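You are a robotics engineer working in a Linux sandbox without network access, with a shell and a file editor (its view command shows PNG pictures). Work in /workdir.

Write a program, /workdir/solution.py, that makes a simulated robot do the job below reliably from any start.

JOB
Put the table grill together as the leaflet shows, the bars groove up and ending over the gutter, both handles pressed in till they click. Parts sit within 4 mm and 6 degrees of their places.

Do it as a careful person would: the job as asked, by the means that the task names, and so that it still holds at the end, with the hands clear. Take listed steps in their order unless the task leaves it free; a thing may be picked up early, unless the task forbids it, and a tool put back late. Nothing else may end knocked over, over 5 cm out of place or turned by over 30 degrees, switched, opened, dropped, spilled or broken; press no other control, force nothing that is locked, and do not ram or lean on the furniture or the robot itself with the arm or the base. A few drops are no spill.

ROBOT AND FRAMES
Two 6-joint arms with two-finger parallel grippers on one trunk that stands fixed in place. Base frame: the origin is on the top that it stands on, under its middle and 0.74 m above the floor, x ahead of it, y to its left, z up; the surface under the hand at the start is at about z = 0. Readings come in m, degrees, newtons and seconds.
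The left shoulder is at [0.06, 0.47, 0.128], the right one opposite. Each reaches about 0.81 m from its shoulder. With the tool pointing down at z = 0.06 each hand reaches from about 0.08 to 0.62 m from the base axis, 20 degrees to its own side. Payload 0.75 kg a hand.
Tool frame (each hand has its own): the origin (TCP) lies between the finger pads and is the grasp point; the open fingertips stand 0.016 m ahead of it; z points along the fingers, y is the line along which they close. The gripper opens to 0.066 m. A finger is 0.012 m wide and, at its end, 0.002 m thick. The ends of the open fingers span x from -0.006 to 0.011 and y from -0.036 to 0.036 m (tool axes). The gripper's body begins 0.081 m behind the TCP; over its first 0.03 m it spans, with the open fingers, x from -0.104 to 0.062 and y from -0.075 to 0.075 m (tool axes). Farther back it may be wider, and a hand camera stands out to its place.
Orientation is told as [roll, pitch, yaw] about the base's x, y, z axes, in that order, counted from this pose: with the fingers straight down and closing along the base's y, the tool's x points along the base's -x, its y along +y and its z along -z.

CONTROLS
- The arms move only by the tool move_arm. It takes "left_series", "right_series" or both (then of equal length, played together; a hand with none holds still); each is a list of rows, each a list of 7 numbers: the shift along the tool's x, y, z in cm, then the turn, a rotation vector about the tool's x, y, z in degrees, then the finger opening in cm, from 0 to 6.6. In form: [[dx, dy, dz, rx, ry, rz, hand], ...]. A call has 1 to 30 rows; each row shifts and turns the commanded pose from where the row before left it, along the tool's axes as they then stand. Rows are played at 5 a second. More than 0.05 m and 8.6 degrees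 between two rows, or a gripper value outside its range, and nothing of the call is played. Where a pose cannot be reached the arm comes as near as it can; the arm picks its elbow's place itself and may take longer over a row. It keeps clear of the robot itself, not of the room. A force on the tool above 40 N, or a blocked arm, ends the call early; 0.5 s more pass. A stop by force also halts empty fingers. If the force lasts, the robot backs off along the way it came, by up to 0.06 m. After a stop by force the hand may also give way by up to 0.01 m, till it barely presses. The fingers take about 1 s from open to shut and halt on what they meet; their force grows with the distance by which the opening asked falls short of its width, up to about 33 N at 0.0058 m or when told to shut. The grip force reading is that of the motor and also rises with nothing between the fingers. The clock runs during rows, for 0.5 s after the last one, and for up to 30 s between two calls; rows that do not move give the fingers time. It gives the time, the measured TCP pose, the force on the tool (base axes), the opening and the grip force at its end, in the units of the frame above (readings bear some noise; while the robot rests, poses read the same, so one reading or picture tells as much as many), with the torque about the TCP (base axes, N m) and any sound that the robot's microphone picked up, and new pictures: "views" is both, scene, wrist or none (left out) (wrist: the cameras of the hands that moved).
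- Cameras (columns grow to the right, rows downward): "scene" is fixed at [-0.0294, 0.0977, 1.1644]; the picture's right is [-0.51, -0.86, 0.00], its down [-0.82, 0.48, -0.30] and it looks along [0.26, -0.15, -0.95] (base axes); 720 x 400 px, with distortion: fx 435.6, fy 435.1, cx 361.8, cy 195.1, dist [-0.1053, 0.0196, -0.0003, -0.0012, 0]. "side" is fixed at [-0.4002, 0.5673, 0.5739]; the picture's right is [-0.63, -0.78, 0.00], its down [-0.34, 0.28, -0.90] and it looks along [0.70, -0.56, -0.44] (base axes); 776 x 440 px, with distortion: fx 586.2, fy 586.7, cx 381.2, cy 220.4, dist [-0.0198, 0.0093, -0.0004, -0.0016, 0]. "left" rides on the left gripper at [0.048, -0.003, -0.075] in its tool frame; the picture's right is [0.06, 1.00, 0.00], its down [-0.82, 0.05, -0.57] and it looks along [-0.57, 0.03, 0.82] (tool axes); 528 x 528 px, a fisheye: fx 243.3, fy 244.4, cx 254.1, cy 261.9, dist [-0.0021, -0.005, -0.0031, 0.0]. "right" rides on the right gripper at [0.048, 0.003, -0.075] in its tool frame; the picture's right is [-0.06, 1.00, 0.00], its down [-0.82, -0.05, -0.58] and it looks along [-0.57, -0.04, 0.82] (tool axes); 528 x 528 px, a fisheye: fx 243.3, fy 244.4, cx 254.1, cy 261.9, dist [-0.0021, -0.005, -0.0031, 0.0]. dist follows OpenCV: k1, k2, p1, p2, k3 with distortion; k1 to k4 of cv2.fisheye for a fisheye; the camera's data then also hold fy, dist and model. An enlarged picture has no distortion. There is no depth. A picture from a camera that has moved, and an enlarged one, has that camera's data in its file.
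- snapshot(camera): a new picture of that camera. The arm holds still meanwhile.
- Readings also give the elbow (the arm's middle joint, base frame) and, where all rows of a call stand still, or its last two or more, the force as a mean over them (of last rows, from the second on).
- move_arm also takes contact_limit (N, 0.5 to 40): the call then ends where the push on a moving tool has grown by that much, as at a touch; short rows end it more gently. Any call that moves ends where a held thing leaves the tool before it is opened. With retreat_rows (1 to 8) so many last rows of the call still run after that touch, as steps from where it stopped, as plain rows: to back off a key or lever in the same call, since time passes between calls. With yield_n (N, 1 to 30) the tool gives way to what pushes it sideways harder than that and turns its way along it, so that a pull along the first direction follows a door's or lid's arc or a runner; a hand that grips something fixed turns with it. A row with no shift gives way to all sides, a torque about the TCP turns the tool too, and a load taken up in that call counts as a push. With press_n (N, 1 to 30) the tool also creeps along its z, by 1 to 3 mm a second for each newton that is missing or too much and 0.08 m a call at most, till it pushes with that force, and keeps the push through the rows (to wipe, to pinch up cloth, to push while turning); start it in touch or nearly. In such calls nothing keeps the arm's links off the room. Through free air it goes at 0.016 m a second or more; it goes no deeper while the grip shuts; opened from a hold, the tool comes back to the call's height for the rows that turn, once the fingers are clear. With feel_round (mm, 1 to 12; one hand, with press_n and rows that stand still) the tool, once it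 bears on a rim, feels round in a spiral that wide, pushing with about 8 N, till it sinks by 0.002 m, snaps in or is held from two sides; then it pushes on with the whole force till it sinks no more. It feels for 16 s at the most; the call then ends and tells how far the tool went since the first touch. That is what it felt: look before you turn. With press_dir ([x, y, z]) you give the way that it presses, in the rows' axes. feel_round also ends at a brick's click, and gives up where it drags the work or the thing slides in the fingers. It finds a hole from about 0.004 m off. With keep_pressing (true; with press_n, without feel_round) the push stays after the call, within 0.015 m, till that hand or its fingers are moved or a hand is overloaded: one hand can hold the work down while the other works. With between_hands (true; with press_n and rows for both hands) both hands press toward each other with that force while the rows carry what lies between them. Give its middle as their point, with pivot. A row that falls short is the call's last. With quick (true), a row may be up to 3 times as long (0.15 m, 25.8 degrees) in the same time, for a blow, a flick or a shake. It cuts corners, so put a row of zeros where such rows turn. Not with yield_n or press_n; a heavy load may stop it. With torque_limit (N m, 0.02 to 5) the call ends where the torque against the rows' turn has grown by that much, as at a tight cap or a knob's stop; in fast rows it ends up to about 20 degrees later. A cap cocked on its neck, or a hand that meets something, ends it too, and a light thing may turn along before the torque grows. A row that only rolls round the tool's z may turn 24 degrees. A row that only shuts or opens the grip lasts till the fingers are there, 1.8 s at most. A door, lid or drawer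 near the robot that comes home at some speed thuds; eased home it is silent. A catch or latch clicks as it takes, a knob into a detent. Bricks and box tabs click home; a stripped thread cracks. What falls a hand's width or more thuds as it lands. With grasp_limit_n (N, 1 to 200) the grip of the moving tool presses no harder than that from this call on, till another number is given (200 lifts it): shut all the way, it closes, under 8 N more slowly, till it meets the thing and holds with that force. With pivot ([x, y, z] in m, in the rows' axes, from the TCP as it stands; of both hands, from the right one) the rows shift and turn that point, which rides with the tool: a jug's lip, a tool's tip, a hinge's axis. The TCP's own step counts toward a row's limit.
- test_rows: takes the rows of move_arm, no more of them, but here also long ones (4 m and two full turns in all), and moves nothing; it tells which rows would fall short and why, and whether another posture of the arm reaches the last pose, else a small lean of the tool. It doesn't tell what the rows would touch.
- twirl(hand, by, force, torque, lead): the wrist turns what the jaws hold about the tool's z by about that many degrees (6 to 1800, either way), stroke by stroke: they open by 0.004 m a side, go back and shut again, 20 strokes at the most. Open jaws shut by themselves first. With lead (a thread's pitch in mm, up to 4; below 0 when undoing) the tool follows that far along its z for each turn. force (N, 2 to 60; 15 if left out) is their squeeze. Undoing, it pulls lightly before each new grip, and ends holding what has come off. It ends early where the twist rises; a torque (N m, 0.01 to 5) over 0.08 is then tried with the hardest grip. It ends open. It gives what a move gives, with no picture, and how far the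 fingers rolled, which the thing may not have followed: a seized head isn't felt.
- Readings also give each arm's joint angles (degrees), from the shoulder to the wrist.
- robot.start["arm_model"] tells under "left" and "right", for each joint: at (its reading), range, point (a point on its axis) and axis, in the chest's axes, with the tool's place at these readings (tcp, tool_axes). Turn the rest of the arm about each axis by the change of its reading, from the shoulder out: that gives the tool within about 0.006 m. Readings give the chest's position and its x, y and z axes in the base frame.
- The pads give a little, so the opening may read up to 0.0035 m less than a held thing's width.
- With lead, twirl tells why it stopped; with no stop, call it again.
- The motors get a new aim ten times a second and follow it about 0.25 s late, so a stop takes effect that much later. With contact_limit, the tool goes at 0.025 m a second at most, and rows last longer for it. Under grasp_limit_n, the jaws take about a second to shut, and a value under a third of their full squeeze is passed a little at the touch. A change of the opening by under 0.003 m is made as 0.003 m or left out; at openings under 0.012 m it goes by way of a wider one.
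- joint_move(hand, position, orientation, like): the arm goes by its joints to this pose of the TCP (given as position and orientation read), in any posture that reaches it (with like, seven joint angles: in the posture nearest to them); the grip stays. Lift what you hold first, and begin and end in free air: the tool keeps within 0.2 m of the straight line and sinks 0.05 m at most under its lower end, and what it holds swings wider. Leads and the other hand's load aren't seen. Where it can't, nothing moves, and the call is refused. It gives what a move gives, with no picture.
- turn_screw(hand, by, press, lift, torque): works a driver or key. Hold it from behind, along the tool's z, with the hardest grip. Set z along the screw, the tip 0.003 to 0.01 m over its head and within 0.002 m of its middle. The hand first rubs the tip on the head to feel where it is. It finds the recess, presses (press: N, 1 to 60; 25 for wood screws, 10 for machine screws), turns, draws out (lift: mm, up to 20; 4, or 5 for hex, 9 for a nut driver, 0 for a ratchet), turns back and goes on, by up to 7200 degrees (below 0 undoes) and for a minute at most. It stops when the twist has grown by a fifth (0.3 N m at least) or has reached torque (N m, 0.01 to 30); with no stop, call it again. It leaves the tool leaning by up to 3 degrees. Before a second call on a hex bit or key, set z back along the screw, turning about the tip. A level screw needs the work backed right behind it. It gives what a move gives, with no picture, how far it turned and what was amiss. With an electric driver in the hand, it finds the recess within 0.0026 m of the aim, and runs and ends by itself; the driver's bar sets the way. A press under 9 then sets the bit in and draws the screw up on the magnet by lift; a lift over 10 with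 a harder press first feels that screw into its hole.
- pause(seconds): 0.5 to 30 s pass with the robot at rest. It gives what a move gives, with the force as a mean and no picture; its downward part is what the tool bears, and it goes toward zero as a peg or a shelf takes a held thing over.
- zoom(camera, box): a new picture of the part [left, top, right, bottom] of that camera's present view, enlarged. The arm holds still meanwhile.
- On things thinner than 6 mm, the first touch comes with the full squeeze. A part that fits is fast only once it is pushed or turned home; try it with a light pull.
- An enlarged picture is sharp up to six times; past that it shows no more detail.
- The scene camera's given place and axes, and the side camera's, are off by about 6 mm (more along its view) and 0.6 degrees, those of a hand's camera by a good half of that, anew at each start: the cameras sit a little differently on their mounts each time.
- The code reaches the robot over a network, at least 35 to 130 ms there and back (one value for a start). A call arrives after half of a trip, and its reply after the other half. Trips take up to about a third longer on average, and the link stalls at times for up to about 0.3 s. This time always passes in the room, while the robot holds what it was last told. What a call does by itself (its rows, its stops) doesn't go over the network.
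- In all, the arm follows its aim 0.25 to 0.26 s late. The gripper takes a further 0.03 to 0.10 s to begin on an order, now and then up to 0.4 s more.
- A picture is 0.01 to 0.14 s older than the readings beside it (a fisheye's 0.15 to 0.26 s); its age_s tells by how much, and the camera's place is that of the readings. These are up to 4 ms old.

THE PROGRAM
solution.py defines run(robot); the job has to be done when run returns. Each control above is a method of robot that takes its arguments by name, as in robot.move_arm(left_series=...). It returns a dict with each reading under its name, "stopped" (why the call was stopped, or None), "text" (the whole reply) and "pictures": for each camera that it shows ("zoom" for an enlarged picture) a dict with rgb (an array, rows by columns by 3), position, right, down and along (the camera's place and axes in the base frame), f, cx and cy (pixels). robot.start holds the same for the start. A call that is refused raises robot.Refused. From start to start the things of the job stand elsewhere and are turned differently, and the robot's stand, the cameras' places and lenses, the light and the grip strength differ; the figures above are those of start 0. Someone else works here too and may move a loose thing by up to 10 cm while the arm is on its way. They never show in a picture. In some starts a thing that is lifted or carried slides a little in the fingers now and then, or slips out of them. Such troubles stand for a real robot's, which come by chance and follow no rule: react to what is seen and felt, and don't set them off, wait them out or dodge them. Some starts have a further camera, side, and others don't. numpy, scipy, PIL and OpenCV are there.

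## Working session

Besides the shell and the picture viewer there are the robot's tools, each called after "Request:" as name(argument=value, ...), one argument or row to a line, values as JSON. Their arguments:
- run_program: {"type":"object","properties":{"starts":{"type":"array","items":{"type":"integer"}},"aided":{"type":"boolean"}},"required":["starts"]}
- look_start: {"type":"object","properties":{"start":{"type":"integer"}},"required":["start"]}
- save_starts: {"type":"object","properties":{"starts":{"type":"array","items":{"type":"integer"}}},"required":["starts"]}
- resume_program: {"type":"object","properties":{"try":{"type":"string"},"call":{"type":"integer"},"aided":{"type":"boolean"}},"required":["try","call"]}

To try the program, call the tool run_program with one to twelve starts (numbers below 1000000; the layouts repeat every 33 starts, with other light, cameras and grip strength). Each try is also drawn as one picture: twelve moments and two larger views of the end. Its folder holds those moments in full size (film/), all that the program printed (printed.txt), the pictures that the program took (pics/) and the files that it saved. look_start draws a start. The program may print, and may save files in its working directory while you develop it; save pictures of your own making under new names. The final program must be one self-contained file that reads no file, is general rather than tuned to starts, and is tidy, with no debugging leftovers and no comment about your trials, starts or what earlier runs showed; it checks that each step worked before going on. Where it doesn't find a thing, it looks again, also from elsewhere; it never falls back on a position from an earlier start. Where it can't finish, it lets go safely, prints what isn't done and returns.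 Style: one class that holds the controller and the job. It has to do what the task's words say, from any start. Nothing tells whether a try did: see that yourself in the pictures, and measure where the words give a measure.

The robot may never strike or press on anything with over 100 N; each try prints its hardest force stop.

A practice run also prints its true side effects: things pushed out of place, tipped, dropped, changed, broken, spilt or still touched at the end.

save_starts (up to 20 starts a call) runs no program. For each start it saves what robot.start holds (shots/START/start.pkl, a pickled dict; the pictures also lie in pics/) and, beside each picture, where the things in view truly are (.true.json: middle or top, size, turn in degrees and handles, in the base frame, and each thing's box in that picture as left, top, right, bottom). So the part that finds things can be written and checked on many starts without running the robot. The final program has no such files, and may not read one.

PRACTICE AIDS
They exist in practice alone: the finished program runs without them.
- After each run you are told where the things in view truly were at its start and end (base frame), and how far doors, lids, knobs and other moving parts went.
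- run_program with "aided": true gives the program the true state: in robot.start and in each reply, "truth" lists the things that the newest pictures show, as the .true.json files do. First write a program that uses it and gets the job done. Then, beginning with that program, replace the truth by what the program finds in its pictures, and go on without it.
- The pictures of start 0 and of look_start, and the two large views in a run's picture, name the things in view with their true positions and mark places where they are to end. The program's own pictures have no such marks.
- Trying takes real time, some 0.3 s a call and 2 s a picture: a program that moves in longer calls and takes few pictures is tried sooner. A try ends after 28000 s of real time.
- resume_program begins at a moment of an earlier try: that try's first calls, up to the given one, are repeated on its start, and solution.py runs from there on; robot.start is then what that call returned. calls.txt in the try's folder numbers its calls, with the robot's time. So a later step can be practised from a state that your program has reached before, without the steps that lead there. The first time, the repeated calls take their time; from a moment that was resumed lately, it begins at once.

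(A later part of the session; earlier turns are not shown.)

```bash
cd /workdir; cat src/a_geom.py src/b_parts.py
```

```text
import collections
import contextlib
import functools
import itertools
import re
from types import SimpleNamespace as Record

import cv2
import numpy as np
from scipy.linalg import block_diag
from scipy.spatial import ConvexHull
from scipy.spatial.transform import Rotation

MM = 1e-3
DEG = np.pi / 180
UP = np.array([0.0, 0.0, 1.0])
inv = np.linalg.inv
norm = np.linalg.norm


# ---------------------------------------------------------------- poses

def turn(vector):
    """Rotation matrix of a rotation vector."""
    return cv2.Rodrigues(np.asarray(vector, float))[0]


def turn_of(matrix):
    """Rotation vector of a rotation matrix."""
    return Rotation.from_matrix(matrix).as_rotvec()


def pose(position=(0, 0, 0), axes=np.eye(3)):
    T = np.eye(4)
    T[:3, :3], T[:3, 3] = axes, position
    return T


def spin(x=0.0, y=0.0, z=0.0):
    """Pose that only turns, by a rotation vector in degrees."""
    return pose(axes=turn(np.array([x, y, z]) * DEG))


def apply(T, points):
    return points @ T[:3, :3].T + T[:3, 3]


def nudged(T, twist):
    """T shifted by twist[:3] and turned about its own origin by twist[3:], both in outer axes."""
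    return pose(T[:3, 3] + twist[:3], turn(twist[3:]) @ T[:3, :3])


def twist_between(A, B):
    """The twist with nudged(A, twist) == B."""
    return np.r_[B[:3, 3] - A[:3, 3], turn_of(B[:3, :3] @ A[:3, :3].T)]


def shifted(T, shift):
    return pose(T[:3, 3] + shift, T[:3, :3])


def level(T):
    """The upright pose on the table under T whose x points the same way."""
    return pose([T[0, 3], T[1, 3], 0], turn(UP * np.arctan2(T[1, 0], T[0, 0])))


def spread(shift_mm, turn_deg, axes=np.eye(3)):
    """Covariance of a twist from its deviations along the given axes."""
    deviations = np.r_[np.ones(3) * shift_mm * MM, np.ones(3) * turn_deg * DEG]
    B = np.kron(np.eye(2), axes)
    return B @ np.diag(deviations ** 2) @ B.T


def lever(arm):
    """Matrix that carries a twist from one point to the point `arm` away from it."""
    L = np.eye(6)
    L[:3, 3:] = np.cross(np.eye(3), arm).T
    return L


# ---------------------------------------------------------------- shapes (given in mm)

def box(x, y, z):
    return np.array(list(itertools.product(x, y, z)), float)


def prism(outline, axis, ends):
    return np.array([np.insert(np.asarray(p, float), axis, e) for p in outline for e in ends])


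def circle(centre, radius, sides=20):
    angles = np.arange(sides) * 2 * np.pi / sides
    return np.column_stack([np.cos(angles), np.sin(angles)]) * radius + centre


def tray(x, y, z, wall, floor):
    """Open box with half-lengths x and y."""
    rise = (z[0] + floor, z[1])
    return ([box((-x, x), (-y, y), (z[0], rise[0]))]
            + [box((s * x, s * (x - wall)), (wall - y, y - wall), rise) for s in (-1, 1)]
            + [box((-x, x), (s * y, s * (y - wall)), rise) for s in (-1, 1)])


def depth_inside(shape, points):
    """How deep each point lies in the shape; negative outside."""
    heights = points @ shape.planes[:, :3].T + shape.planes[:, 3]
    return -np.maximum.reduceat(heights, shape.first, axis=-1).min(-1)


def make_shape(solids, rings=(), step=10.0, rounding=0.0):
    """Union of convex solids, with its edges cut into short pieces. Rings are drawn on its upward faces."""
    planes, first, pieces = [], [], []

    def add_edge(a, b, one, other):
        count = max(1, round(norm(b - a) / (step * MM)))
        for k in range(count):
            pieces.append([a + (b - a) * (k + 0.5) / count, (b - a) / count / 2, one, other])

    for corners in solids:
        hull = ConvexHull(corners * MM)
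        first.append(sum(map(len, planes)))
        planes.append(np.unique(hull.equations.round(7), axis=0))
        for face, neighbours in enumerate(hull.neighbors):
            for k, other in enumerate(neighbours):
                normals = hull.equations[[face, other], :3]
                if face < other and normals[0] @ normals[1] < 0.9999:
                    add_edge(*hull.points[np.delete(hull.simplices[face], k)], *normals)
    shape = Record(planes=np.vstack(planes), first=np.array(first), corners=np.vstack(solids) * MM,
                   solids=[corners * MM for corners in solids], rounding=rounding * MM)
    mid, half, one, other = np.array(pieces).transpose(1, 0, 2)
    across = np.cross(half / norm(half, axis=1)[:, None], one)
    angles = (np.arange(24) + 0.5) * np.pi / 12
    around = mid + 0.2 * MM * (np.cos(angles)[:, None, None] * one + np.sin(angles)[:, None, None] * across)
    filled = (depth_inside(shape, around) > 0).sum(0)
    smooth = (one * other).sum(1) > 0.9
    real = (filled < 21) & ((filled != 12) | smooth)
    real &= ~np.triu(norm(mid[:, None] - mid, axis=2) < 0.3 * MM, 1).any(0)
    pieces = [piece for piece, keep in zip(pieces, real) if keep]
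    for centre, radius, height in rings:
        outline = np.insert(circle(centre, radius, 12 if radius > 8 else 8), 2, height, axis=1) * MM
        middle = outline.mean(0)
        for a, b in zip(outline, np.roll(outline, 1, 0)):
            bulge = radius * MM / norm((a + b) / 2 - middle)
            pieces.append([middle + ((a + b) / 2 - middle) * (1 + 2 * bulge) / 3, (b - a) / 2, UP, UP])
    shape.mid, shape.half, shape.one, shape.other = np.array(pieces).transpose(1, 0, 2)
    bend = (shape.one * shape.other).sum(1)
    shape.smooth = (bend > 0.9) & (bend < 0.9999)
    shape.low, shape.high = shape.corners.min(0), shape.corners.max(0)
    return shape


def hidden_by(shape, eye, points):
    """Which points the shape hides from the eye (all in the shape's frame)."""
    hidden = np.zeros(len(points), bool)
    rays = points - eye
    with np.errstate(divide="ignore", invalid="ignore"):
        a, b = (shape.low - eye) / rays, (shape.high - eye) / rays
        enter, leave = np.minimum(a, b).max(1), np.maximum(a, b).min(1)
        near = np.flatnonzero((enter < leave) & (enter < 1) & (leave > 0))
        height = shape.planes[:, :3] @ eye + shape.planes[:, 3] + 0.15 * MM
        slope = rays[near] @ shape.planes[:, :3].T
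        cross = -height / slope
    if len(near):
        enter = np.maximum.reduceat(np.where(slope < 0, cross, 0), shape.first, axis=1)
        leave = np.minimum.reduceat(np.where(slope >= 0, cross, 1), shape.first, axis=1)
        hidden[near] = ((enter > 0) & (enter < np.minimum(leave, 1))).any(1)
    return hidden


# ---------------------------------------------------------------- pictures

def make_view(picture):
    """A picture, slightly smoothed, with its camera's nominal pose and lens."""
    u, _, vt = np.linalg.svd(np.column_stack([picture["right"], picture["down"], picture["along"]]))
    rgb = np.asarray(picture["rgb"], np.float32)
    return Record(image=cv2.GaussianBlur(rgb + 16, (0, 0), 0.6),
                  T=pose(picture["position"], u @ vt), f=np.array([picture["f"], picture.get("fy", picture["f"])]),
                  centre=np.array([picture["cx"], picture["cy"]]), dist=picture.get("dist"),
                  fisheye=picture.get("model") == "fisheye", size=np.array(rgb.shape[1::-1]))


def project(view, points):
    """Pixels of points given in the camera's frame."""
    xy, z = points[..., :2], points[..., 2:]
    if view.fisheye:
        r = norm(xy, axis=-1, keepdims=True) + 1e-12
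        angle = np.minimum(np.arctan2(r, z), 1.6)
        xy = xy / r * angle * np.polyval([*view.dist[::-1], 1], angle ** 2)
    else:
        xy = xy / np.maximum(z, 1e-3)
        if view.dist is not None:
            k1, k2, p1, p2, k3 = view.dist
            xy = np.clip(xy, -1.5, 1.5)
            r2 = (xy ** 2).sum(-1, keepdims=True)
            slant = np.array([p2, p1])
            xy = xy * (np.polyval([k3, k2, k1, 1], r2) + 2 * (xy @ slant)[..., None]) + slant * r2
    return xy * view.f + view.centre


def in_view(view, pixels, margin=4):
    inside = ((pixels > margin) & (pixels < view.size - 1 - margin)).all(-1)
    if view.fisheye:
        inside &= norm(pixels - view.centre, axis=-1) < view.size[0] / 2 - margin
    return inside


def sample(image, pixels):
    pixels = pixels.astype(np.float32)
    return cv2.remap(image, pixels[..., 0], pixels[..., 1], cv2.INTER_LINEAR, borderMode=cv2.BORDER_REPLICATE)


def visible_edges(view, camera, shape, T, blockers=()):
    """Indices of the shape's edge pieces that the camera sees; blockers are further (shape, pose) pairs."""
    eye = apply(inv(T), camera[:3, 3])
    rays = eye - shape.mid
    facing = (rays * shape.one).sum(1) > 0, (rays * shape.other).sum(1) > 0
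    seen = np.where(shape.smooth, facing[0] ^ facing[1], facing[0] | facing[1])
    seen &= in_view(view, project(view, apply(inv(camera) @ T, shape.mid)))
    index = np.flatnonzero(seen)
    for blocker, B in [(shape, T), *blockers]:
        into = inv(B) @ T
        ends = np.vstack([shape.mid[index] + k * shape.half[index] for k in (-0.7, 0.7)])
        hidden = hidden_by(blocker, apply(into, eye), apply(into, ends))
        index = index[~hidden.reshape(2, -1).any(0)]
    return index


def edge_motion(view, camera, mid, half, origin):
    """Where model pieces lie in the picture, and how they move across it with a twist of the model about origin."""
    into = inv(camera)
    centre = project(view, apply(into, mid))
    along = (project(view, apply(into, mid + half)) - project(view, apply(into, mid - half))) / 2
    length = norm(along, axis=1) + 1e-9
    normal = along[:, ::-1] * [1, -1] / length[:, None]
    push = np.column_stack([((project(view, apply(into, mid + e * 1e-5)) - centre) * normal).sum(1)
                            for e in np.eye(3)]) / 1e-5
    return centre, along, normal, np.hstack([push, np.cross(mid - origin, push)]), np.minimum(length / 4, 1)


def measure_edges(view, camera, mid, half, origin, covariance, most=5):
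    """Offsets and strengths of picture edges across each model piece, as far out as the pose's covariance asks."""
    centre, along, normal, jacobian, weight = edge_motion(view, camera, mid, half, origin)
    reach = np.clip(3 * np.sqrt(((jacobian @ covariance) * jacobian).sum(1)) + 2.5, 0, 70)
    steps = np.arange(-int(reach.max()) - 3, int(reach.max()) + 4)
    line = centre[:, None] + normal[:, None] * steps[:, None]
    profile = np.mean([sample(view.image, line + k * along[:, None]) for k in np.linspace(-0.8, 0.8, 7)], axis=0)
    rise = (profile[:, 2:] - profile[:, :-2]) / 2
    slope, contrast = norm(rise, axis=2), norm(rise / profile[:, 1:-1], axis=2)[:, 1:-1]
    before, here, after = slope[:, :-2], slope[:, 1:-1], slope[:, 2:]
    offsets = steps[2:-2] + 0.5 * (after - before) / np.maximum(2 * here - before - after, 1e-6)
    peak = (here >= before) & (here > after) & (np.abs(offsets) < reach[:, None]) & in_view(view, line[:, 2:-2], 2)
    strength = np.where(peak, contrast ** 2 / (contrast ** 2 + 0.03 ** 2), 0)
    order = np.argsort(-np.where(peak, contrast * np.exp(-(offsets / reach[:, None]) ** 2), 0), axis=1)[:, :most]
    strength = np.take_along_axis(strength, order, 1)
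    offsets = np.where(strength > 0, np.take_along_axis(offsets, order, 1), 0)
    return Record(jacobian=jacobian, offsets=offsets, strength=strength, weight=weight)


def agree(found, twists, blur):
    """For each twist and piece: how well a found edge lies under the piece, and that edge's offset."""
    miss = found.offsets - (twists @ found.jacobian.T)[..., None]
    fit = found.strength * np.exp(-0.5 * (miss / blur) ** 2)
    return fit.max(-1), (fit * found.offsets).sum(-1) / (fit.sum(-1) + 1e-12)


def solve_edges(found, mean, covariance, search, tries, rng):
    """The twist that lays most pieces on found edges, under a Gaussian prior; and its information matrix."""
    J, prior = found.jacobian, inv(covariance)
    width = max(np.sqrt(((J @ search) * J).sum(1).mean()), 0.8)
    twists = rng.multivariate_normal(np.zeros(len(mean)), search, 8 * tries, method="cholesky")
    twists[0] = 0
    blurs = np.geomspace(np.clip(width / 3, 0.9, 6), 0.7, 9)
    for k, blur in enumerate(blurs):
        fit, target = agree(found, twists, blur)
        merit = 0.6 * fit @ found.weight - 0.5 * (((twists - mean) @ prior) * (twists - mean)).sum(1)
        keep = np.argsort(-merit)[:tries if k < 6 else 4]
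        trust = 0.6 * found.weight * fit[keep] / (fit[keep] + 0.3) / blur ** 2
        information = (trust[:, None] * J.T) @ J
        twists = np.linalg.solve(information + prior, ((trust * target[keep]) @ J + prior @ mean)[..., None])[..., 0]
    return twists[0], information[0]


def seen_pieces(sight, shape, T):
    """Middles and half-lengths, in outer axes, of the shape's edge pieces that a sight takes in."""
    index = visible_edges(sight.view, sight.camera, shape, T, sight.blockers)
    mid, half, one, other = (v[index] for v in (shape.mid, shape.half, shape.one, shape.other))
    if shape.rounding:
        rays = apply(inv(T), sight.camera[:3, 3]) - mid
        outline = (((rays * one).sum(1) > 0) ^ ((rays * other).sum(1) > 0))[:, None]
        out = np.where(outline, np.cross(rays, half), one + other)
        out *= np.sign((out * (one + other)).sum(1, keepdims=True)) / norm(out, axis=1, keepdims=True)
        mid = mid + shape.rounding * (out - one - other)
    return apply(T, mid), half @ T[:3, :3].T


def fit_pose(sights, shape, T, covariance, tries=48):
    """Fits the shape's pose to sights, starting from T with this covariance.

    A sight holds a view, its camera's pose, the doubt in that pose (or None) and what blocks the view. Gives the
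    pose, what the pictures tell about it, and the share of the pieces that lie on edges: in all and in each sight.
    """
    rng, blocks = np.random.default_rng(0), [covariance]
    mixes = np.tile(np.eye(6, 6 + 6 * sum(sight.doubt is not None for sight in sights)), (len(sights), 1, 1))
    for sight, mix in zip(sights, mixes):
        if sight.doubt is not None:
            mix[:, 6 * len(blocks):6 * len(blocks) + 6] = np.eye(6)
            from_camera = lever((T - sight.camera)[:3, 3])
            blocks.append(from_camera @ sight.doubt @ from_camera.T)
    prior = search = block_diag(*blocks)
    state = np.zeros(len(prior))
    result = Record(T=T, information=np.zeros((6, 6)), support=0.0, each=np.zeros(len(sights)), count=0)
    for count in (tries, max(tries // 2, 1), 1):
        batches = []
        for number, (sight, mix) in enumerate(zip(sights, mixes)):
            apparent = nudged(T, mix @ state)
            mid, half = seen_pieces(sight, shape, apparent)
            if len(mid):
                batch = measure_edges(sight.view, sight.camera, mid, half, apparent[:3, 3], mix @ search @ mix.T)
                batch.jacobian, batch.sight = batch.jacobian @ mix, np.full(len(mid), number)
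                batches.append(batch)
        if not batches:
            return result
        found = Record(**{name: np.concatenate([getattr(b, name) for b in batches]) for name in vars(batches[0])})
        change, information = solve_edges(found, -state, prior, search, count, rng)
        state, search = state + change, inv(inv(prior) + information / 30)
        fit = agree(found, change, 0.9)[0]
        held, every = (np.bincount(found.sight, w, len(sights)) for w in (fit * found.weight, found.weight))
        result = Record(T=nudged(T, state[:6]), information=information[:6, :6], found=found, agreement=fit,
                        count=every.sum(), support=held.sum() / (every.sum() + 1e-9), each=(held + 1.5) / (every + 3))
    return result
# ---------------------------------------------------------------- the grill's parts and their stands (mm)

NOTCHES = (-95, -57, -19, 19, 57, 95)
SIDES = (-1, 1)


def firebox_shape():
    """Its origin is on the table under the body's middle; the gutter's side is -y, the cup's end +x."""
    solids = tray(125, 80, (28, 92), 3, 4)
    solids += [box((-101, 101), (-9.3, 9.3), (32, 36)), prism(circle((96, -104), 22, 24), 2, (18, 28.7))]
    rings = [((96, -104), 18.6, 28.7)]
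    for s in SIDES:
        solids += [box((s * 125, s * 143), (-40, 40), (64, 88)),
                   box((s * 101, s * 105), (-61.5, 61.5), (32, 38)),
                   box((-105, 105), (s * 61.5, s * 65.5), (32, 38)),
                   box((s * 42, s * 58), (-80, -117), (62.6, 65.7)),
                   box((s * 42, s * 58), (-114, -117), (65.7, 73.7)),
                   box((s * 42, s * 58), (-80, -85), (65.7, 73.7))]
        for t, top, floor in ((1, 101, 83), (-1, 96, 78)):
            rings.append(((s * 134, t * 28), 3.2, 88))
            for u in SIDES:
                post = [(t * 55 + u * y, z) for y, z in ((2.5, 50), (6.5, 50), (6.5, top), (4.5, top), (2.5, top - 4))]
                solids.append(prism(post, 0, (s * 115, s * 122)))
            solids.append(box((s * 115, s * 122), (t * 52.5, t * 57.5), (floor - 6, floor)))
            hip = box((s * 100, s * 118), (t * 55, t * 73), (28,))
            solids.append(np.vstack([hip, hip + [s * 8, t * 8, -28]]))
    return make_shape(solids, rings)


def bar_shape():
    solids = []
    for s in SIDES:
        solids += [prism([(0, 0), (s * 12, 10.4), (s * 10.5, 11.3), (0, 2)], 0, (-95, 95)),
                   prism([(s * 12, 10.4), (s * 12, 18), (s * 10.5, 18), (s * 10.5, 11.3)], 0, (-95, 95))]
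    return make_shape(solids)


def comb(half_length, height, depth, ends, chamfer=0):
    """A strip with six notches."""
    low = height - depth
    solids = [prism([(a, 0), (b, 0), (b, low), (b - 12.5, height), (a + 12.5, height), (a, low)], 1, ends)
              for a, b in zip(NOTCHES, NOTCHES[1:])]
    for s in SIDES:
        outline = [(95, 0), (half_length - chamfer, 0), (half_length, chamfer), (half_length, height),
                   (107.5, height), (95, low)]
        solids.append(prism([(s * x, z) for x, z in outline], 1, ends))
    return solids


def handle_shape():
    """Its origin is the middle of the grip; the pegs point along -z."""
    solids = [np.vstack([prism(circle((0, 0), 9.2), 0, (-36.7, 36.7)), prism(circle((0, 0), 7), 0, (-40, 40))])]
    for s in SIDES:
        centre = (s * 28, 0)
        solids += [np.vstack([prism(circle(centre, 3, 16), 2, (-5, -58.8)), prism(circle(centre, 1.7, 16), 2, (-62.3,))]),
                   prism(circle(centre, 6, 16), 2, (-42.3, -38.3))]
    return make_shape(solids, step=7)


def rail_rack_shape():
    solids = [box((-100, 100), (-40, 40), (0, 5))]
    solids += [box((s * 72, s * 88), y, (5, 15.5)) for s in SIDES for y in ((-40, -27.8), (-22.2, 22.2), (27.8, 40))]
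    return make_shape(solids)


SHAPES = {
    "firebox": firebox_shape(),
    "brick": make_shape([box((-100, 100), (-25, 25), (0, 20))], rounding=1.3),
    "pan": make_shape(tray(119.5, 45.5, (0, 19), 1.8, 1.8)),
    "cup": make_shape([prism(circle((0, 0), 18, 24), 2, (0, 34))], [((0, 0), 16.5, 34)]),
    "gutter": make_shape(tray(110, 13.3, (0, 18), 1.5, 1.5)),
    "rail": make_shape(comb(121, 30, 11.15, (-2, 2), 3)),
    "bar": bar_shape(),
    "handle": handle_shape(),
    "rail rack": rail_rack_shape(),
    "bar rack": make_shape(comb(122, 21, 11.15, (-60, -50)) + comb(122, 21, 11.15, (50, 60))
                           + [box((-8, 8), (-50, 50), (0, 5))]),
    "block": make_shape([box((-45, 45), (-50, 50), (0, 24))],
                        [((s * 28, t * 33), 3.4, 24) for s in SIDES for t in SIDES]),
    "leaflet": make_shape([prism([(0, 0), (3, 0), (152, 257), (149, 257)], 1, (-215, 215))], step=20),
}
```

```bash
cd /workdir; cat src/c_arm.py src/e_steps.py
```

```text
# ---------------------------------------------------------------- the arms

DOWN_AXES = np.diag([-1.0, 1.0, -1.0])
JOINTS = [0, 1, 3, 4, 5, 6]
ELBOW_SET_OFF = np.arctan2(0.05955, 0.3)


def about(axis, angles):
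    """Rotation matrices about the x (0), y (1) or z (2) axis."""
    angles = np.asarray(angles)
    R = np.zeros(angles.shape + (3, 3))
    i, j = (axis + 1) % 3, (axis + 2) % 3
    R[..., axis, axis] = 1
    R[..., i, i] = R[..., j, j] = np.cos(angles)
    R[..., j, i] = np.sin(angles)
    R[..., i, j] = -R[..., j, i]
    return R


def read_pose(reply, hand):
    axes = Rotation.from_euler("xyz", reply[hand + "_orientation"], degrees=True).as_matrix() @ DOWN_AXES
    return pose(reply[hand + "_position"], axes)


def rows_through(poses, opening):
    """The rows that lead through tool poses; a step too long for one row is split."""
    rows = []
    for A, B in zip(poses, poses[1:]):
        twist = twist_between(A, B)
        count = int(max(norm(twist[:3]) / 0.049, norm(twist[3:]) / (8.4 * DEG))) + 1
        for k in range(count):
            axes = nudged(A, twist * k / count)[:3, :3]
            rows.append([*(twist[:3] @ axes * 100 / count), *(twist[3:] @ axes / DEG / count), 100 * opening])
    return np.round(rows, 5).tolist()


def separation(A, B, radius):
    """How far apart poses are; a turn counts as the way of a point at this radius."""
    return np.maximum(norm((A - B)[..., :3, 3], axis=-1), radius * norm((A - B)[..., :3, :3], axis=(-2, -1)) / np.sqrt(2))


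def arm_geometry(start, hand):
    model = start["arm_model"][hand]
    points = np.array(model["point"])
    signs = np.where(np.isin(JOINTS, (0, 4, 6)), np.sign(model["axis"][0][2]), 1)
    limits = np.sort(np.array(model["range"])[JOINTS] * signs[:, None] * DEG, axis=1) + [5 * DEG, -5 * DEG]
    return Record(shoulder=points[1] + start["chest position"], upper=norm(points[3] - points[1]),
                  fore=norm(points[5] - points[3]), tool=norm(model["tcp"] - points[5]), limits=limits)


def forward(arm, q):
    """Tool poses at joint angles q, with each joint's axis and a point on it."""
    waist = about(2, q[..., 0])
    fore = waist @ about(1, q[..., 1] + q[..., 2])
    roll = fore @ about(2, q[..., 3])
    tool = roll @ about(1, q[..., 4]) @ about(2, q[..., 5])
    elbow = arm.shoulder + arm.upper * (waist @ about(1, q[..., 1] + ELBOW_SET_OFF))[..., 2]
    wrist = elbow + arm.fore * fore[..., 2]
    T = np.zeros(q.shape[:-1] + (4, 4))
    T[..., :3, :3], T[..., :3, 3], T[..., 3, 3] = tool, wrist + arm.tool * tool[..., 2], 1
    shoulder = np.broadcast_to(arm.shoulder, elbow.shape)
    axes = np.stack([waist[..., 2], waist[..., 1], waist[..., 1], fore[..., 2], roll[..., 1], tool[..., 2]], -2)
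    return T, axes, np.stack([shoulder, shoulder, elbow, wrist, wrist, wrist], -2)


def inverse(arm, T):
    """Joint angles, elbow up and wrist bent forward, for tool poses; and the angle left to the nearest limit."""
    wrist = T[..., :3, 3] - arm.tool * T[..., :3, 2] - arm.shoulder
    reach = norm(wrist, axis=-1)
    bend = (reach ** 2 - arm.upper ** 2 - arm.fore ** 2) / (2 * arm.upper * arm.fore)
    elbow = np.arccos(np.clip(bend, -1, 1))
    lean = np.arctan2(norm(wrist[..., :2], axis=-1), wrist[..., 2])
    lean = lean - np.arctan2(arm.fore * np.sin(elbow), arm.upper + arm.fore * np.cos(elbow))
    waist = np.arctan2(wrist[..., 1], wrist[..., 0])
    R = np.swapaxes(about(2, waist) @ about(1, lean + elbow), -1, -2) @ T[..., :3, :3]
    q = np.stack([waist, lean - ELBOW_SET_OFF, elbow + ELBOW_SET_OFF, np.arctan2(R[..., 1, 2], R[..., 0, 2]),
                  np.arccos(np.clip(R[..., 2, 2], -1, 1)), np.arctan2(R[..., 2, 1], -R[..., 2, 0])], -1)
    slack = np.minimum(q - arm.limits[:, 0], arm.limits[:, 1] - q).min(-1)
    off_axis = (norm(wrist[..., :2], axis=-1) - 0.1) * 4
    return q, np.min([slack, off_axis, elbow - 16 * DEG, 140 * DEG - elbow, q[..., 4] - 10 * DEG], axis=0)


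def finger_shape():
    """The finger on the tool's +y side, with its tip's inner face at y = 0."""
    def section(half_width, y, z):
        return box((-half_width, half_width), y, (z,))
    solids = [np.vstack([section(6, (0, 1.5), 16), section(22, (0, 25), -39)]), box((-20, 20), (0, 40), (-78, -39))]
    solids += [prism(circle((s * 15.5, -48), 11.5, 8), 1, (0, 25)) for s in SIDES]
    return make_shape(solids)


def finger_spheres():
    spheres = [(x, 15.5, z, 11.5) for x in (-15.5, 0, 15.5) for z in (-48, -64)]
    for u in np.linspace(0, 1, 12):
        for x in np.linspace(-1, 1, 3 if u < 0.4 else 5) * (6 + 16 * u):
            spheres += [(x, 1.5 + 23.5 * u, 16 - 55 * u, u), (x, 3 * u, 16 - 55 * u, 0)]
    return np.array(spheres) * MM


FINGER, FINGER_SPHERES = finger_shape(), finger_spheres()
PALM = make_shape([box((-32, 32), (-77, 77), (-105, -73)), box((32, 66), (-30, 30), (-105, -68)),
                   box((-115, -32), (-30, 30), (-145, -90)), box((-35, 35), (-35, 35), (-235, -105))], step=100)
PALM_SPHERES = np.array([(x, y, -90, 19) for x in (-13, 13) for y in range(-60, 61, 20)]
                        + [(47, -14, -87, 21), (47, 14, -87, 21), (-50, 0, -115, 29), (-88, 0, -118, 33)]
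                        + [(0, 0, z, 39) for z in (-130, -165, -200)]) * MM
LINK = make_shape([box((-40, 40), (-40, 40), (-40, 345))], step=400)
MAST = make_shape([prism(circle((0, 0), 57, 8), 2, (0, 80)), prism(circle((0, 0), 38, 8), 2, (80, 130)),
                   np.vstack([prism(circle((x, 0), 28, 8), 2, (z,)) for x, z in ((0, 130), (-140, 620))])], step=600)
FOOT = make_shape([prism(circle((0, 0), 100, 8), 2, (0, 80)), prism(circle((0, 0), 65, 8), 2, (80, 170))], step=600)


def carried(T, spheres):
    """Spheres (x, y, z, radius) at each of the poses T."""
    centres = spheres[:, :3] @ np.swapaxes(T[..., :3, :3], -1, -2) + T[..., None, :3, 3]
    return np.concatenate([centres, np.broadcast_to(spheres[:, 3:], centres.shape[:-1] + (1,))], -1)


def gripper_spheres(T, gap):
    """The spheres of grippers at the poses T, each with its own gap."""
    spheres = carried(T, np.vstack([FINGER_SPHERES, FINGER_SPHERES * [1, -1, 1, 1], PALM_SPHERES]))
    side = np.repeat([0.5, -0.5, 0], [len(FINGER_SPHERES), len(FINGER_SPHERES), len(PALM_SPHERES)])
    spheres[..., :3] += (np.asarray(gap)[..., None] * side)[..., None] * T[..., None, :3, 1]
    return spheres


def shape_spheres(shape, T):
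    """Points on the edges of a shape at the poses T, as spheres without size."""
    return carried(T, np.insert(shape.mid[::len(shape.mid) // 80 + 1], 3, 0, axis=1))


def height_of(spheres):
    return (spheres[..., 2] - spheres[..., 3]).min(-1)


def gripper_solids(T, gap):
    return [(FINGER, T @ spin(z=z) @ pose([0, gap / 2, 0])) for z in (0, 180)] + [(PALM, T)]


def link_solids(arm, q):
    _, axes, points = forward(arm, q)
    links = []
    for start, end in ((points[1], points[2]), (points[2], points[3])):
        along = (end - start) / norm(end - start)
        links.append((LINK, pose(start, np.column_stack([np.cross(axes[1], along), axes[1], along]))))
    return links


def forearm_spheres(arm, q):
    points = forward(arm, q)[2]
    centres = points[..., 2:3, :] + np.linspace(0, 0.85, 7)[:, None] * (points[..., 3:4, :] - points[..., 2:3, :])
    return np.concatenate([centres, np.full(centres.shape[:-1] + (1,), 0.035)], -1)


def clearances(spheres, solids, horizon=0.04):
    """The distance of each set of spheres from each of the (shape, pose) pairs, told up to a horizon."""
    centres, radii = spheres[..., :3], spheres[..., 3]
    rooms = np.full(radii.shape[:-1] + (len(solids),), horizon)
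    low, high = (f(centres.reshape(-1, 3), axis=0) + s * (horizon + 0.04) for f, s in ((np.min, -1), (np.max, 1)))
    for k, (shape, T) in enumerate(solids):
        corners = apply(T, shape.corners)
        if (corners.max(0) < low).any() or (corners.min(0) > high).any():
            continue
        local = (centres - T[:3, 3]) @ T[:3, :3]
        near = np.maximum(shape.low - local, local - shape.high).max(-1) - radii < horizon
        if near.any():
            room = np.full(radii.shape, horizon)
            room[near] = -depth_inside(shape, local[near]) - radii[near]
            rooms[..., k] = np.minimum(room.min(-1), horizon)
    return rooms


def clearance(spheres, solids, horizon=0.04):
    return clearances(spheres, solids, horizon).min(-1, initial=horizon)
# ---------------------------------------------------------------- the leaflet's steps, and ways to hold the parts

def make_step(name, kind, place, slope=0.0, cant=0.0, mouth=8.0, yaw=0.0):
    """A part's seat in the firebox. It is let go canted about its lower edge; its guides begin `mouth` higher."""
    seat = pose(np.array(place) * MM) @ spin(x=slope) @ spin(z=yaw)
    edge = pose([0, -np.sign(cant) * SHAPES[kind].high[1], 0])
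    return Record(name=name, kind=kind, seat=seat, loose=seat @ edge @ spin(x=cant) @ inv(edge), mouth=mouth * MM,
                  lead=np.sign(cant) * np.array([0, 2.5 * MM, 0]),
                  care=3 if kind == "handle" else 1, hover=max(125 - place[2], mouth + 25) * MM)


STEPS = ([make_step(f"brick {n}", "brick", (0, s * 35.5, 32), cant=s * 9, mouth=6) for n, s in enumerate(SIDES, 1)]
         + [make_step("ember pan", "pan", (0, 0, 52), mouth=49),
            make_step("grease cup", "cup", (96, -104, 22.8), mouth=6),
            make_step("gutter", "gutter", (0, -99.5, 65.7)),
            make_step("upper rail", "rail", (0, 55, 83), mouth=18),
            make_step("lower rail", "rail", (0, -55, 78), mouth=18)]
         + [make_step(f"bar {n}", "bar", (x, -8, 99), slope=2.6, yaw=90) for n, x in enumerate(NOTCHES, 1)]
         + [make_step(f"handle {n}", "handle", (s * 134, 0, 130.8), mouth=20.5, yaw=90) for n, s in enumerate(SIDES, 1)])

# The parts that bar the way to a part once they are in.
COVERS = {"brick": ("pan",), "pan": ("rail",), "cup": ("gutter",), "gutter": ("bar",), "rail": ("bar",)}
# Pinches across a part's length: y and z of the fingertips, the hand's roll about x, the width (mm), and a cost.
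PINCHES = {
    "brick": [(0, 7, 0, 50, 0), (0, 9, 10, 50, 5), (0, 9, -10, 50, 5)] + [(s * 10, 10, -s * 90, 20, 1) for s in SIDES],
    "pan": [(s * 44.6, 5.5, 0, 1.8, 0) for s in SIDES],
    "cup": [(0, 14, 0, 36, 0), (0, 22, 0, 36, 1), (0, 20, 180, 36, 1)],
    "gutter": [(0, 5, 0, 26.6, 0), (0, 13, 180, 26.6, 0)] + [(s * 12.55, 5.5, 0, 1.5, 0.2) for s in SIDES]
              + [(-s * 4, 9, -s * 90, 18, 1) for s in SIDES],
    "rail": [(0, 9, 0, 4, 0), (0, 21, 180, 4, 0)] + [(-s * 2, 15, -s * 90, 30, 0) for s in SIDES],
    "bar": [(0, 3.5, 0, 24, 0), (0, 7.5, 0, 24, 2.5), (0, 21, 180, 24, 0.5)]
           + [(-s * 7.5, 7.7, -s * 49, 21.5, 4) for s in SIDES],
    "handle": [(6 * np.sin(r * DEG), -6 * np.cos(r * DEG), r, 18.4, (r / 90) ** 2 / 2) for r in range(-135, 136, 15)],
}
# Pinches across a handle's peg: the place along it (mm), and a cost.
PEG_PINCHES = ((-25, 4), (-52, 6))
# Places along the part (mm), and the distance from its middle that costs one point.
SLIDES = {"brick": ((0, 10, 20), 10), "pan": ((0, 25, 50), 25), "cup": ((0,), 1), "gutter": ((0, 25, 50), 35),
          "rail": ((0, 38, 76), 45), "bar": ((0, 20, 40, 60), 35), "handle": ((0, 12, 28), 20)}


@functools.cache
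def symmetries(kind):
    """Changes of a part's pose that leave it looking the same."""
    turns = [spin(z=z) for z in range(0, 360, 15 if kind == "cup" else 180)]
    if kind == "brick":
        turns += [pose([0, 0, 20 * MM]) @ spin(x=180) @ T for T in turns]
    return np.array(turns)


@functools.cache
def grasps_of(kind):
    """Tool poses in the part's frame at which a hand can close on it; those that a symmetry links form a family."""
    slides, scale = SLIDES[kind]
    slides = sorted({s * x for x in slides for s in SIDES})
    tilts = range(-40, 41, 20) if kind == "handle" else range(-60, 61, 5 if kind == "cup" else 10)
    pinches = [(pose(np.array([x, y, z]) * MM) @ spin(x=roll + 180), width, cost + (x / scale) ** 2)
               for (y, z, roll, width, cost), x in itertools.product(PINCHES[kind], slides)]
    if kind == "handle":
        pinches += [(pose(np.array([28, 0, z]) * MM) @ spin(y=90) @ spin(x=roll) @ pose([0, 0, 5 * MM]), 6, cost)
                    for z, cost in PEG_PINCHES for roll in (60, 75, 90, 105, 120, -60, -75, -90, -105, -120)]
    rows = []
    for (T, width, cost), tilt, flip in itertools.product(pinches, tilts, (0, 180)):
        back = 6 * abs(np.sin(tilt * DEG)) + 8 * np.cos(tilt * DEG)
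        T = T @ pose([0, 0, -back * MM]) @ spin(y=tilt) @ spin(z=flip) @ pose([0, 0, -8 * MM])
        rows.append((T, width * MM, cost + (tilt / 30) ** 2))
    T, width, cost = map(np.array, zip(*rows))
    wide, shut = (clearance(gripper_spheres(T, width + extra), [(SHAPES[kind], np.eye(4))], 0.005) for extra in (0.01, 0))
    fits = np.flatnonzero((wide > 2 * MM) & (shut > (-0.3 if kind == "handle" else -3) * MM))
    T = (symmetries(kind)[:, None] @ T[fits]).reshape(-1, 4, 4)
    _, first, number = np.unique(T.round(5).reshape(-1, 16) + 0.0, axis=0, return_index=True, return_inverse=True)
    family, source = number.reshape(-1, len(fits)).min(0)[first % len(fits)], fits[first % len(fits)]
    return Record(T=T[first], width=width[source], cost=cost[source], family=family)


def crowding(kind, T, width, options):
    """The cost of closing a second hand at each of the grasps `options` while one holds the part at T."""
    grasps = grasps_of(kind)
    spheres = gripper_spheres(grasps.T[options], grasps.width[options] + 0.012)
    room = clearance(spheres, gripper_solids(T, width + 0.012), 0.015)
    return np.where(room > 0.006, (0.015 - room) / 0.005, np.inf)


def mismatch(kind, T, goal):
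    """The distance and the angle by which a part lies off a goal, whichever way round."""
    angles = [norm(twist_between(T, G)[3:]) for G in goal @ symmetries(kind)]
    angle = np.arccos(min(T[:3, 2] @ goal[:3, 2], 1)) if kind == "cup" else min(angles)
    return norm(middle_of(kind, T) - middle_of(kind, goal)), angle


def rolled(kind, T, eye):
    """A part's pose, and its other rests about the same axis, which look much the same from a distant eye."""
    rolls = {"bar": (0, 41, -41, 90, -90), "gutter": (0, 90, -90), "rail": (0, 90, -90),
             "handle": (0, 45, -45, 66, -66, 85, -85, 108, -108)}.get(kind, ())
    mark = np.zeros(3) if kind == "handle" else middle_of(kind, np.eye(4))
    ray, poses = apply(T, mark) - eye, [T]
    for roll in rolls:
        R = level(T) @ rest_pose(kind, roll, 0)
        R = shifted(R, eye + ray * (apply(R, mark)[2] - eye[2]) / ray[2] - apply(R, mark))
        if np.dot(mismatch(kind, R, T), (200, 5)) > 1:
            poses.append(R)
    return poses
```

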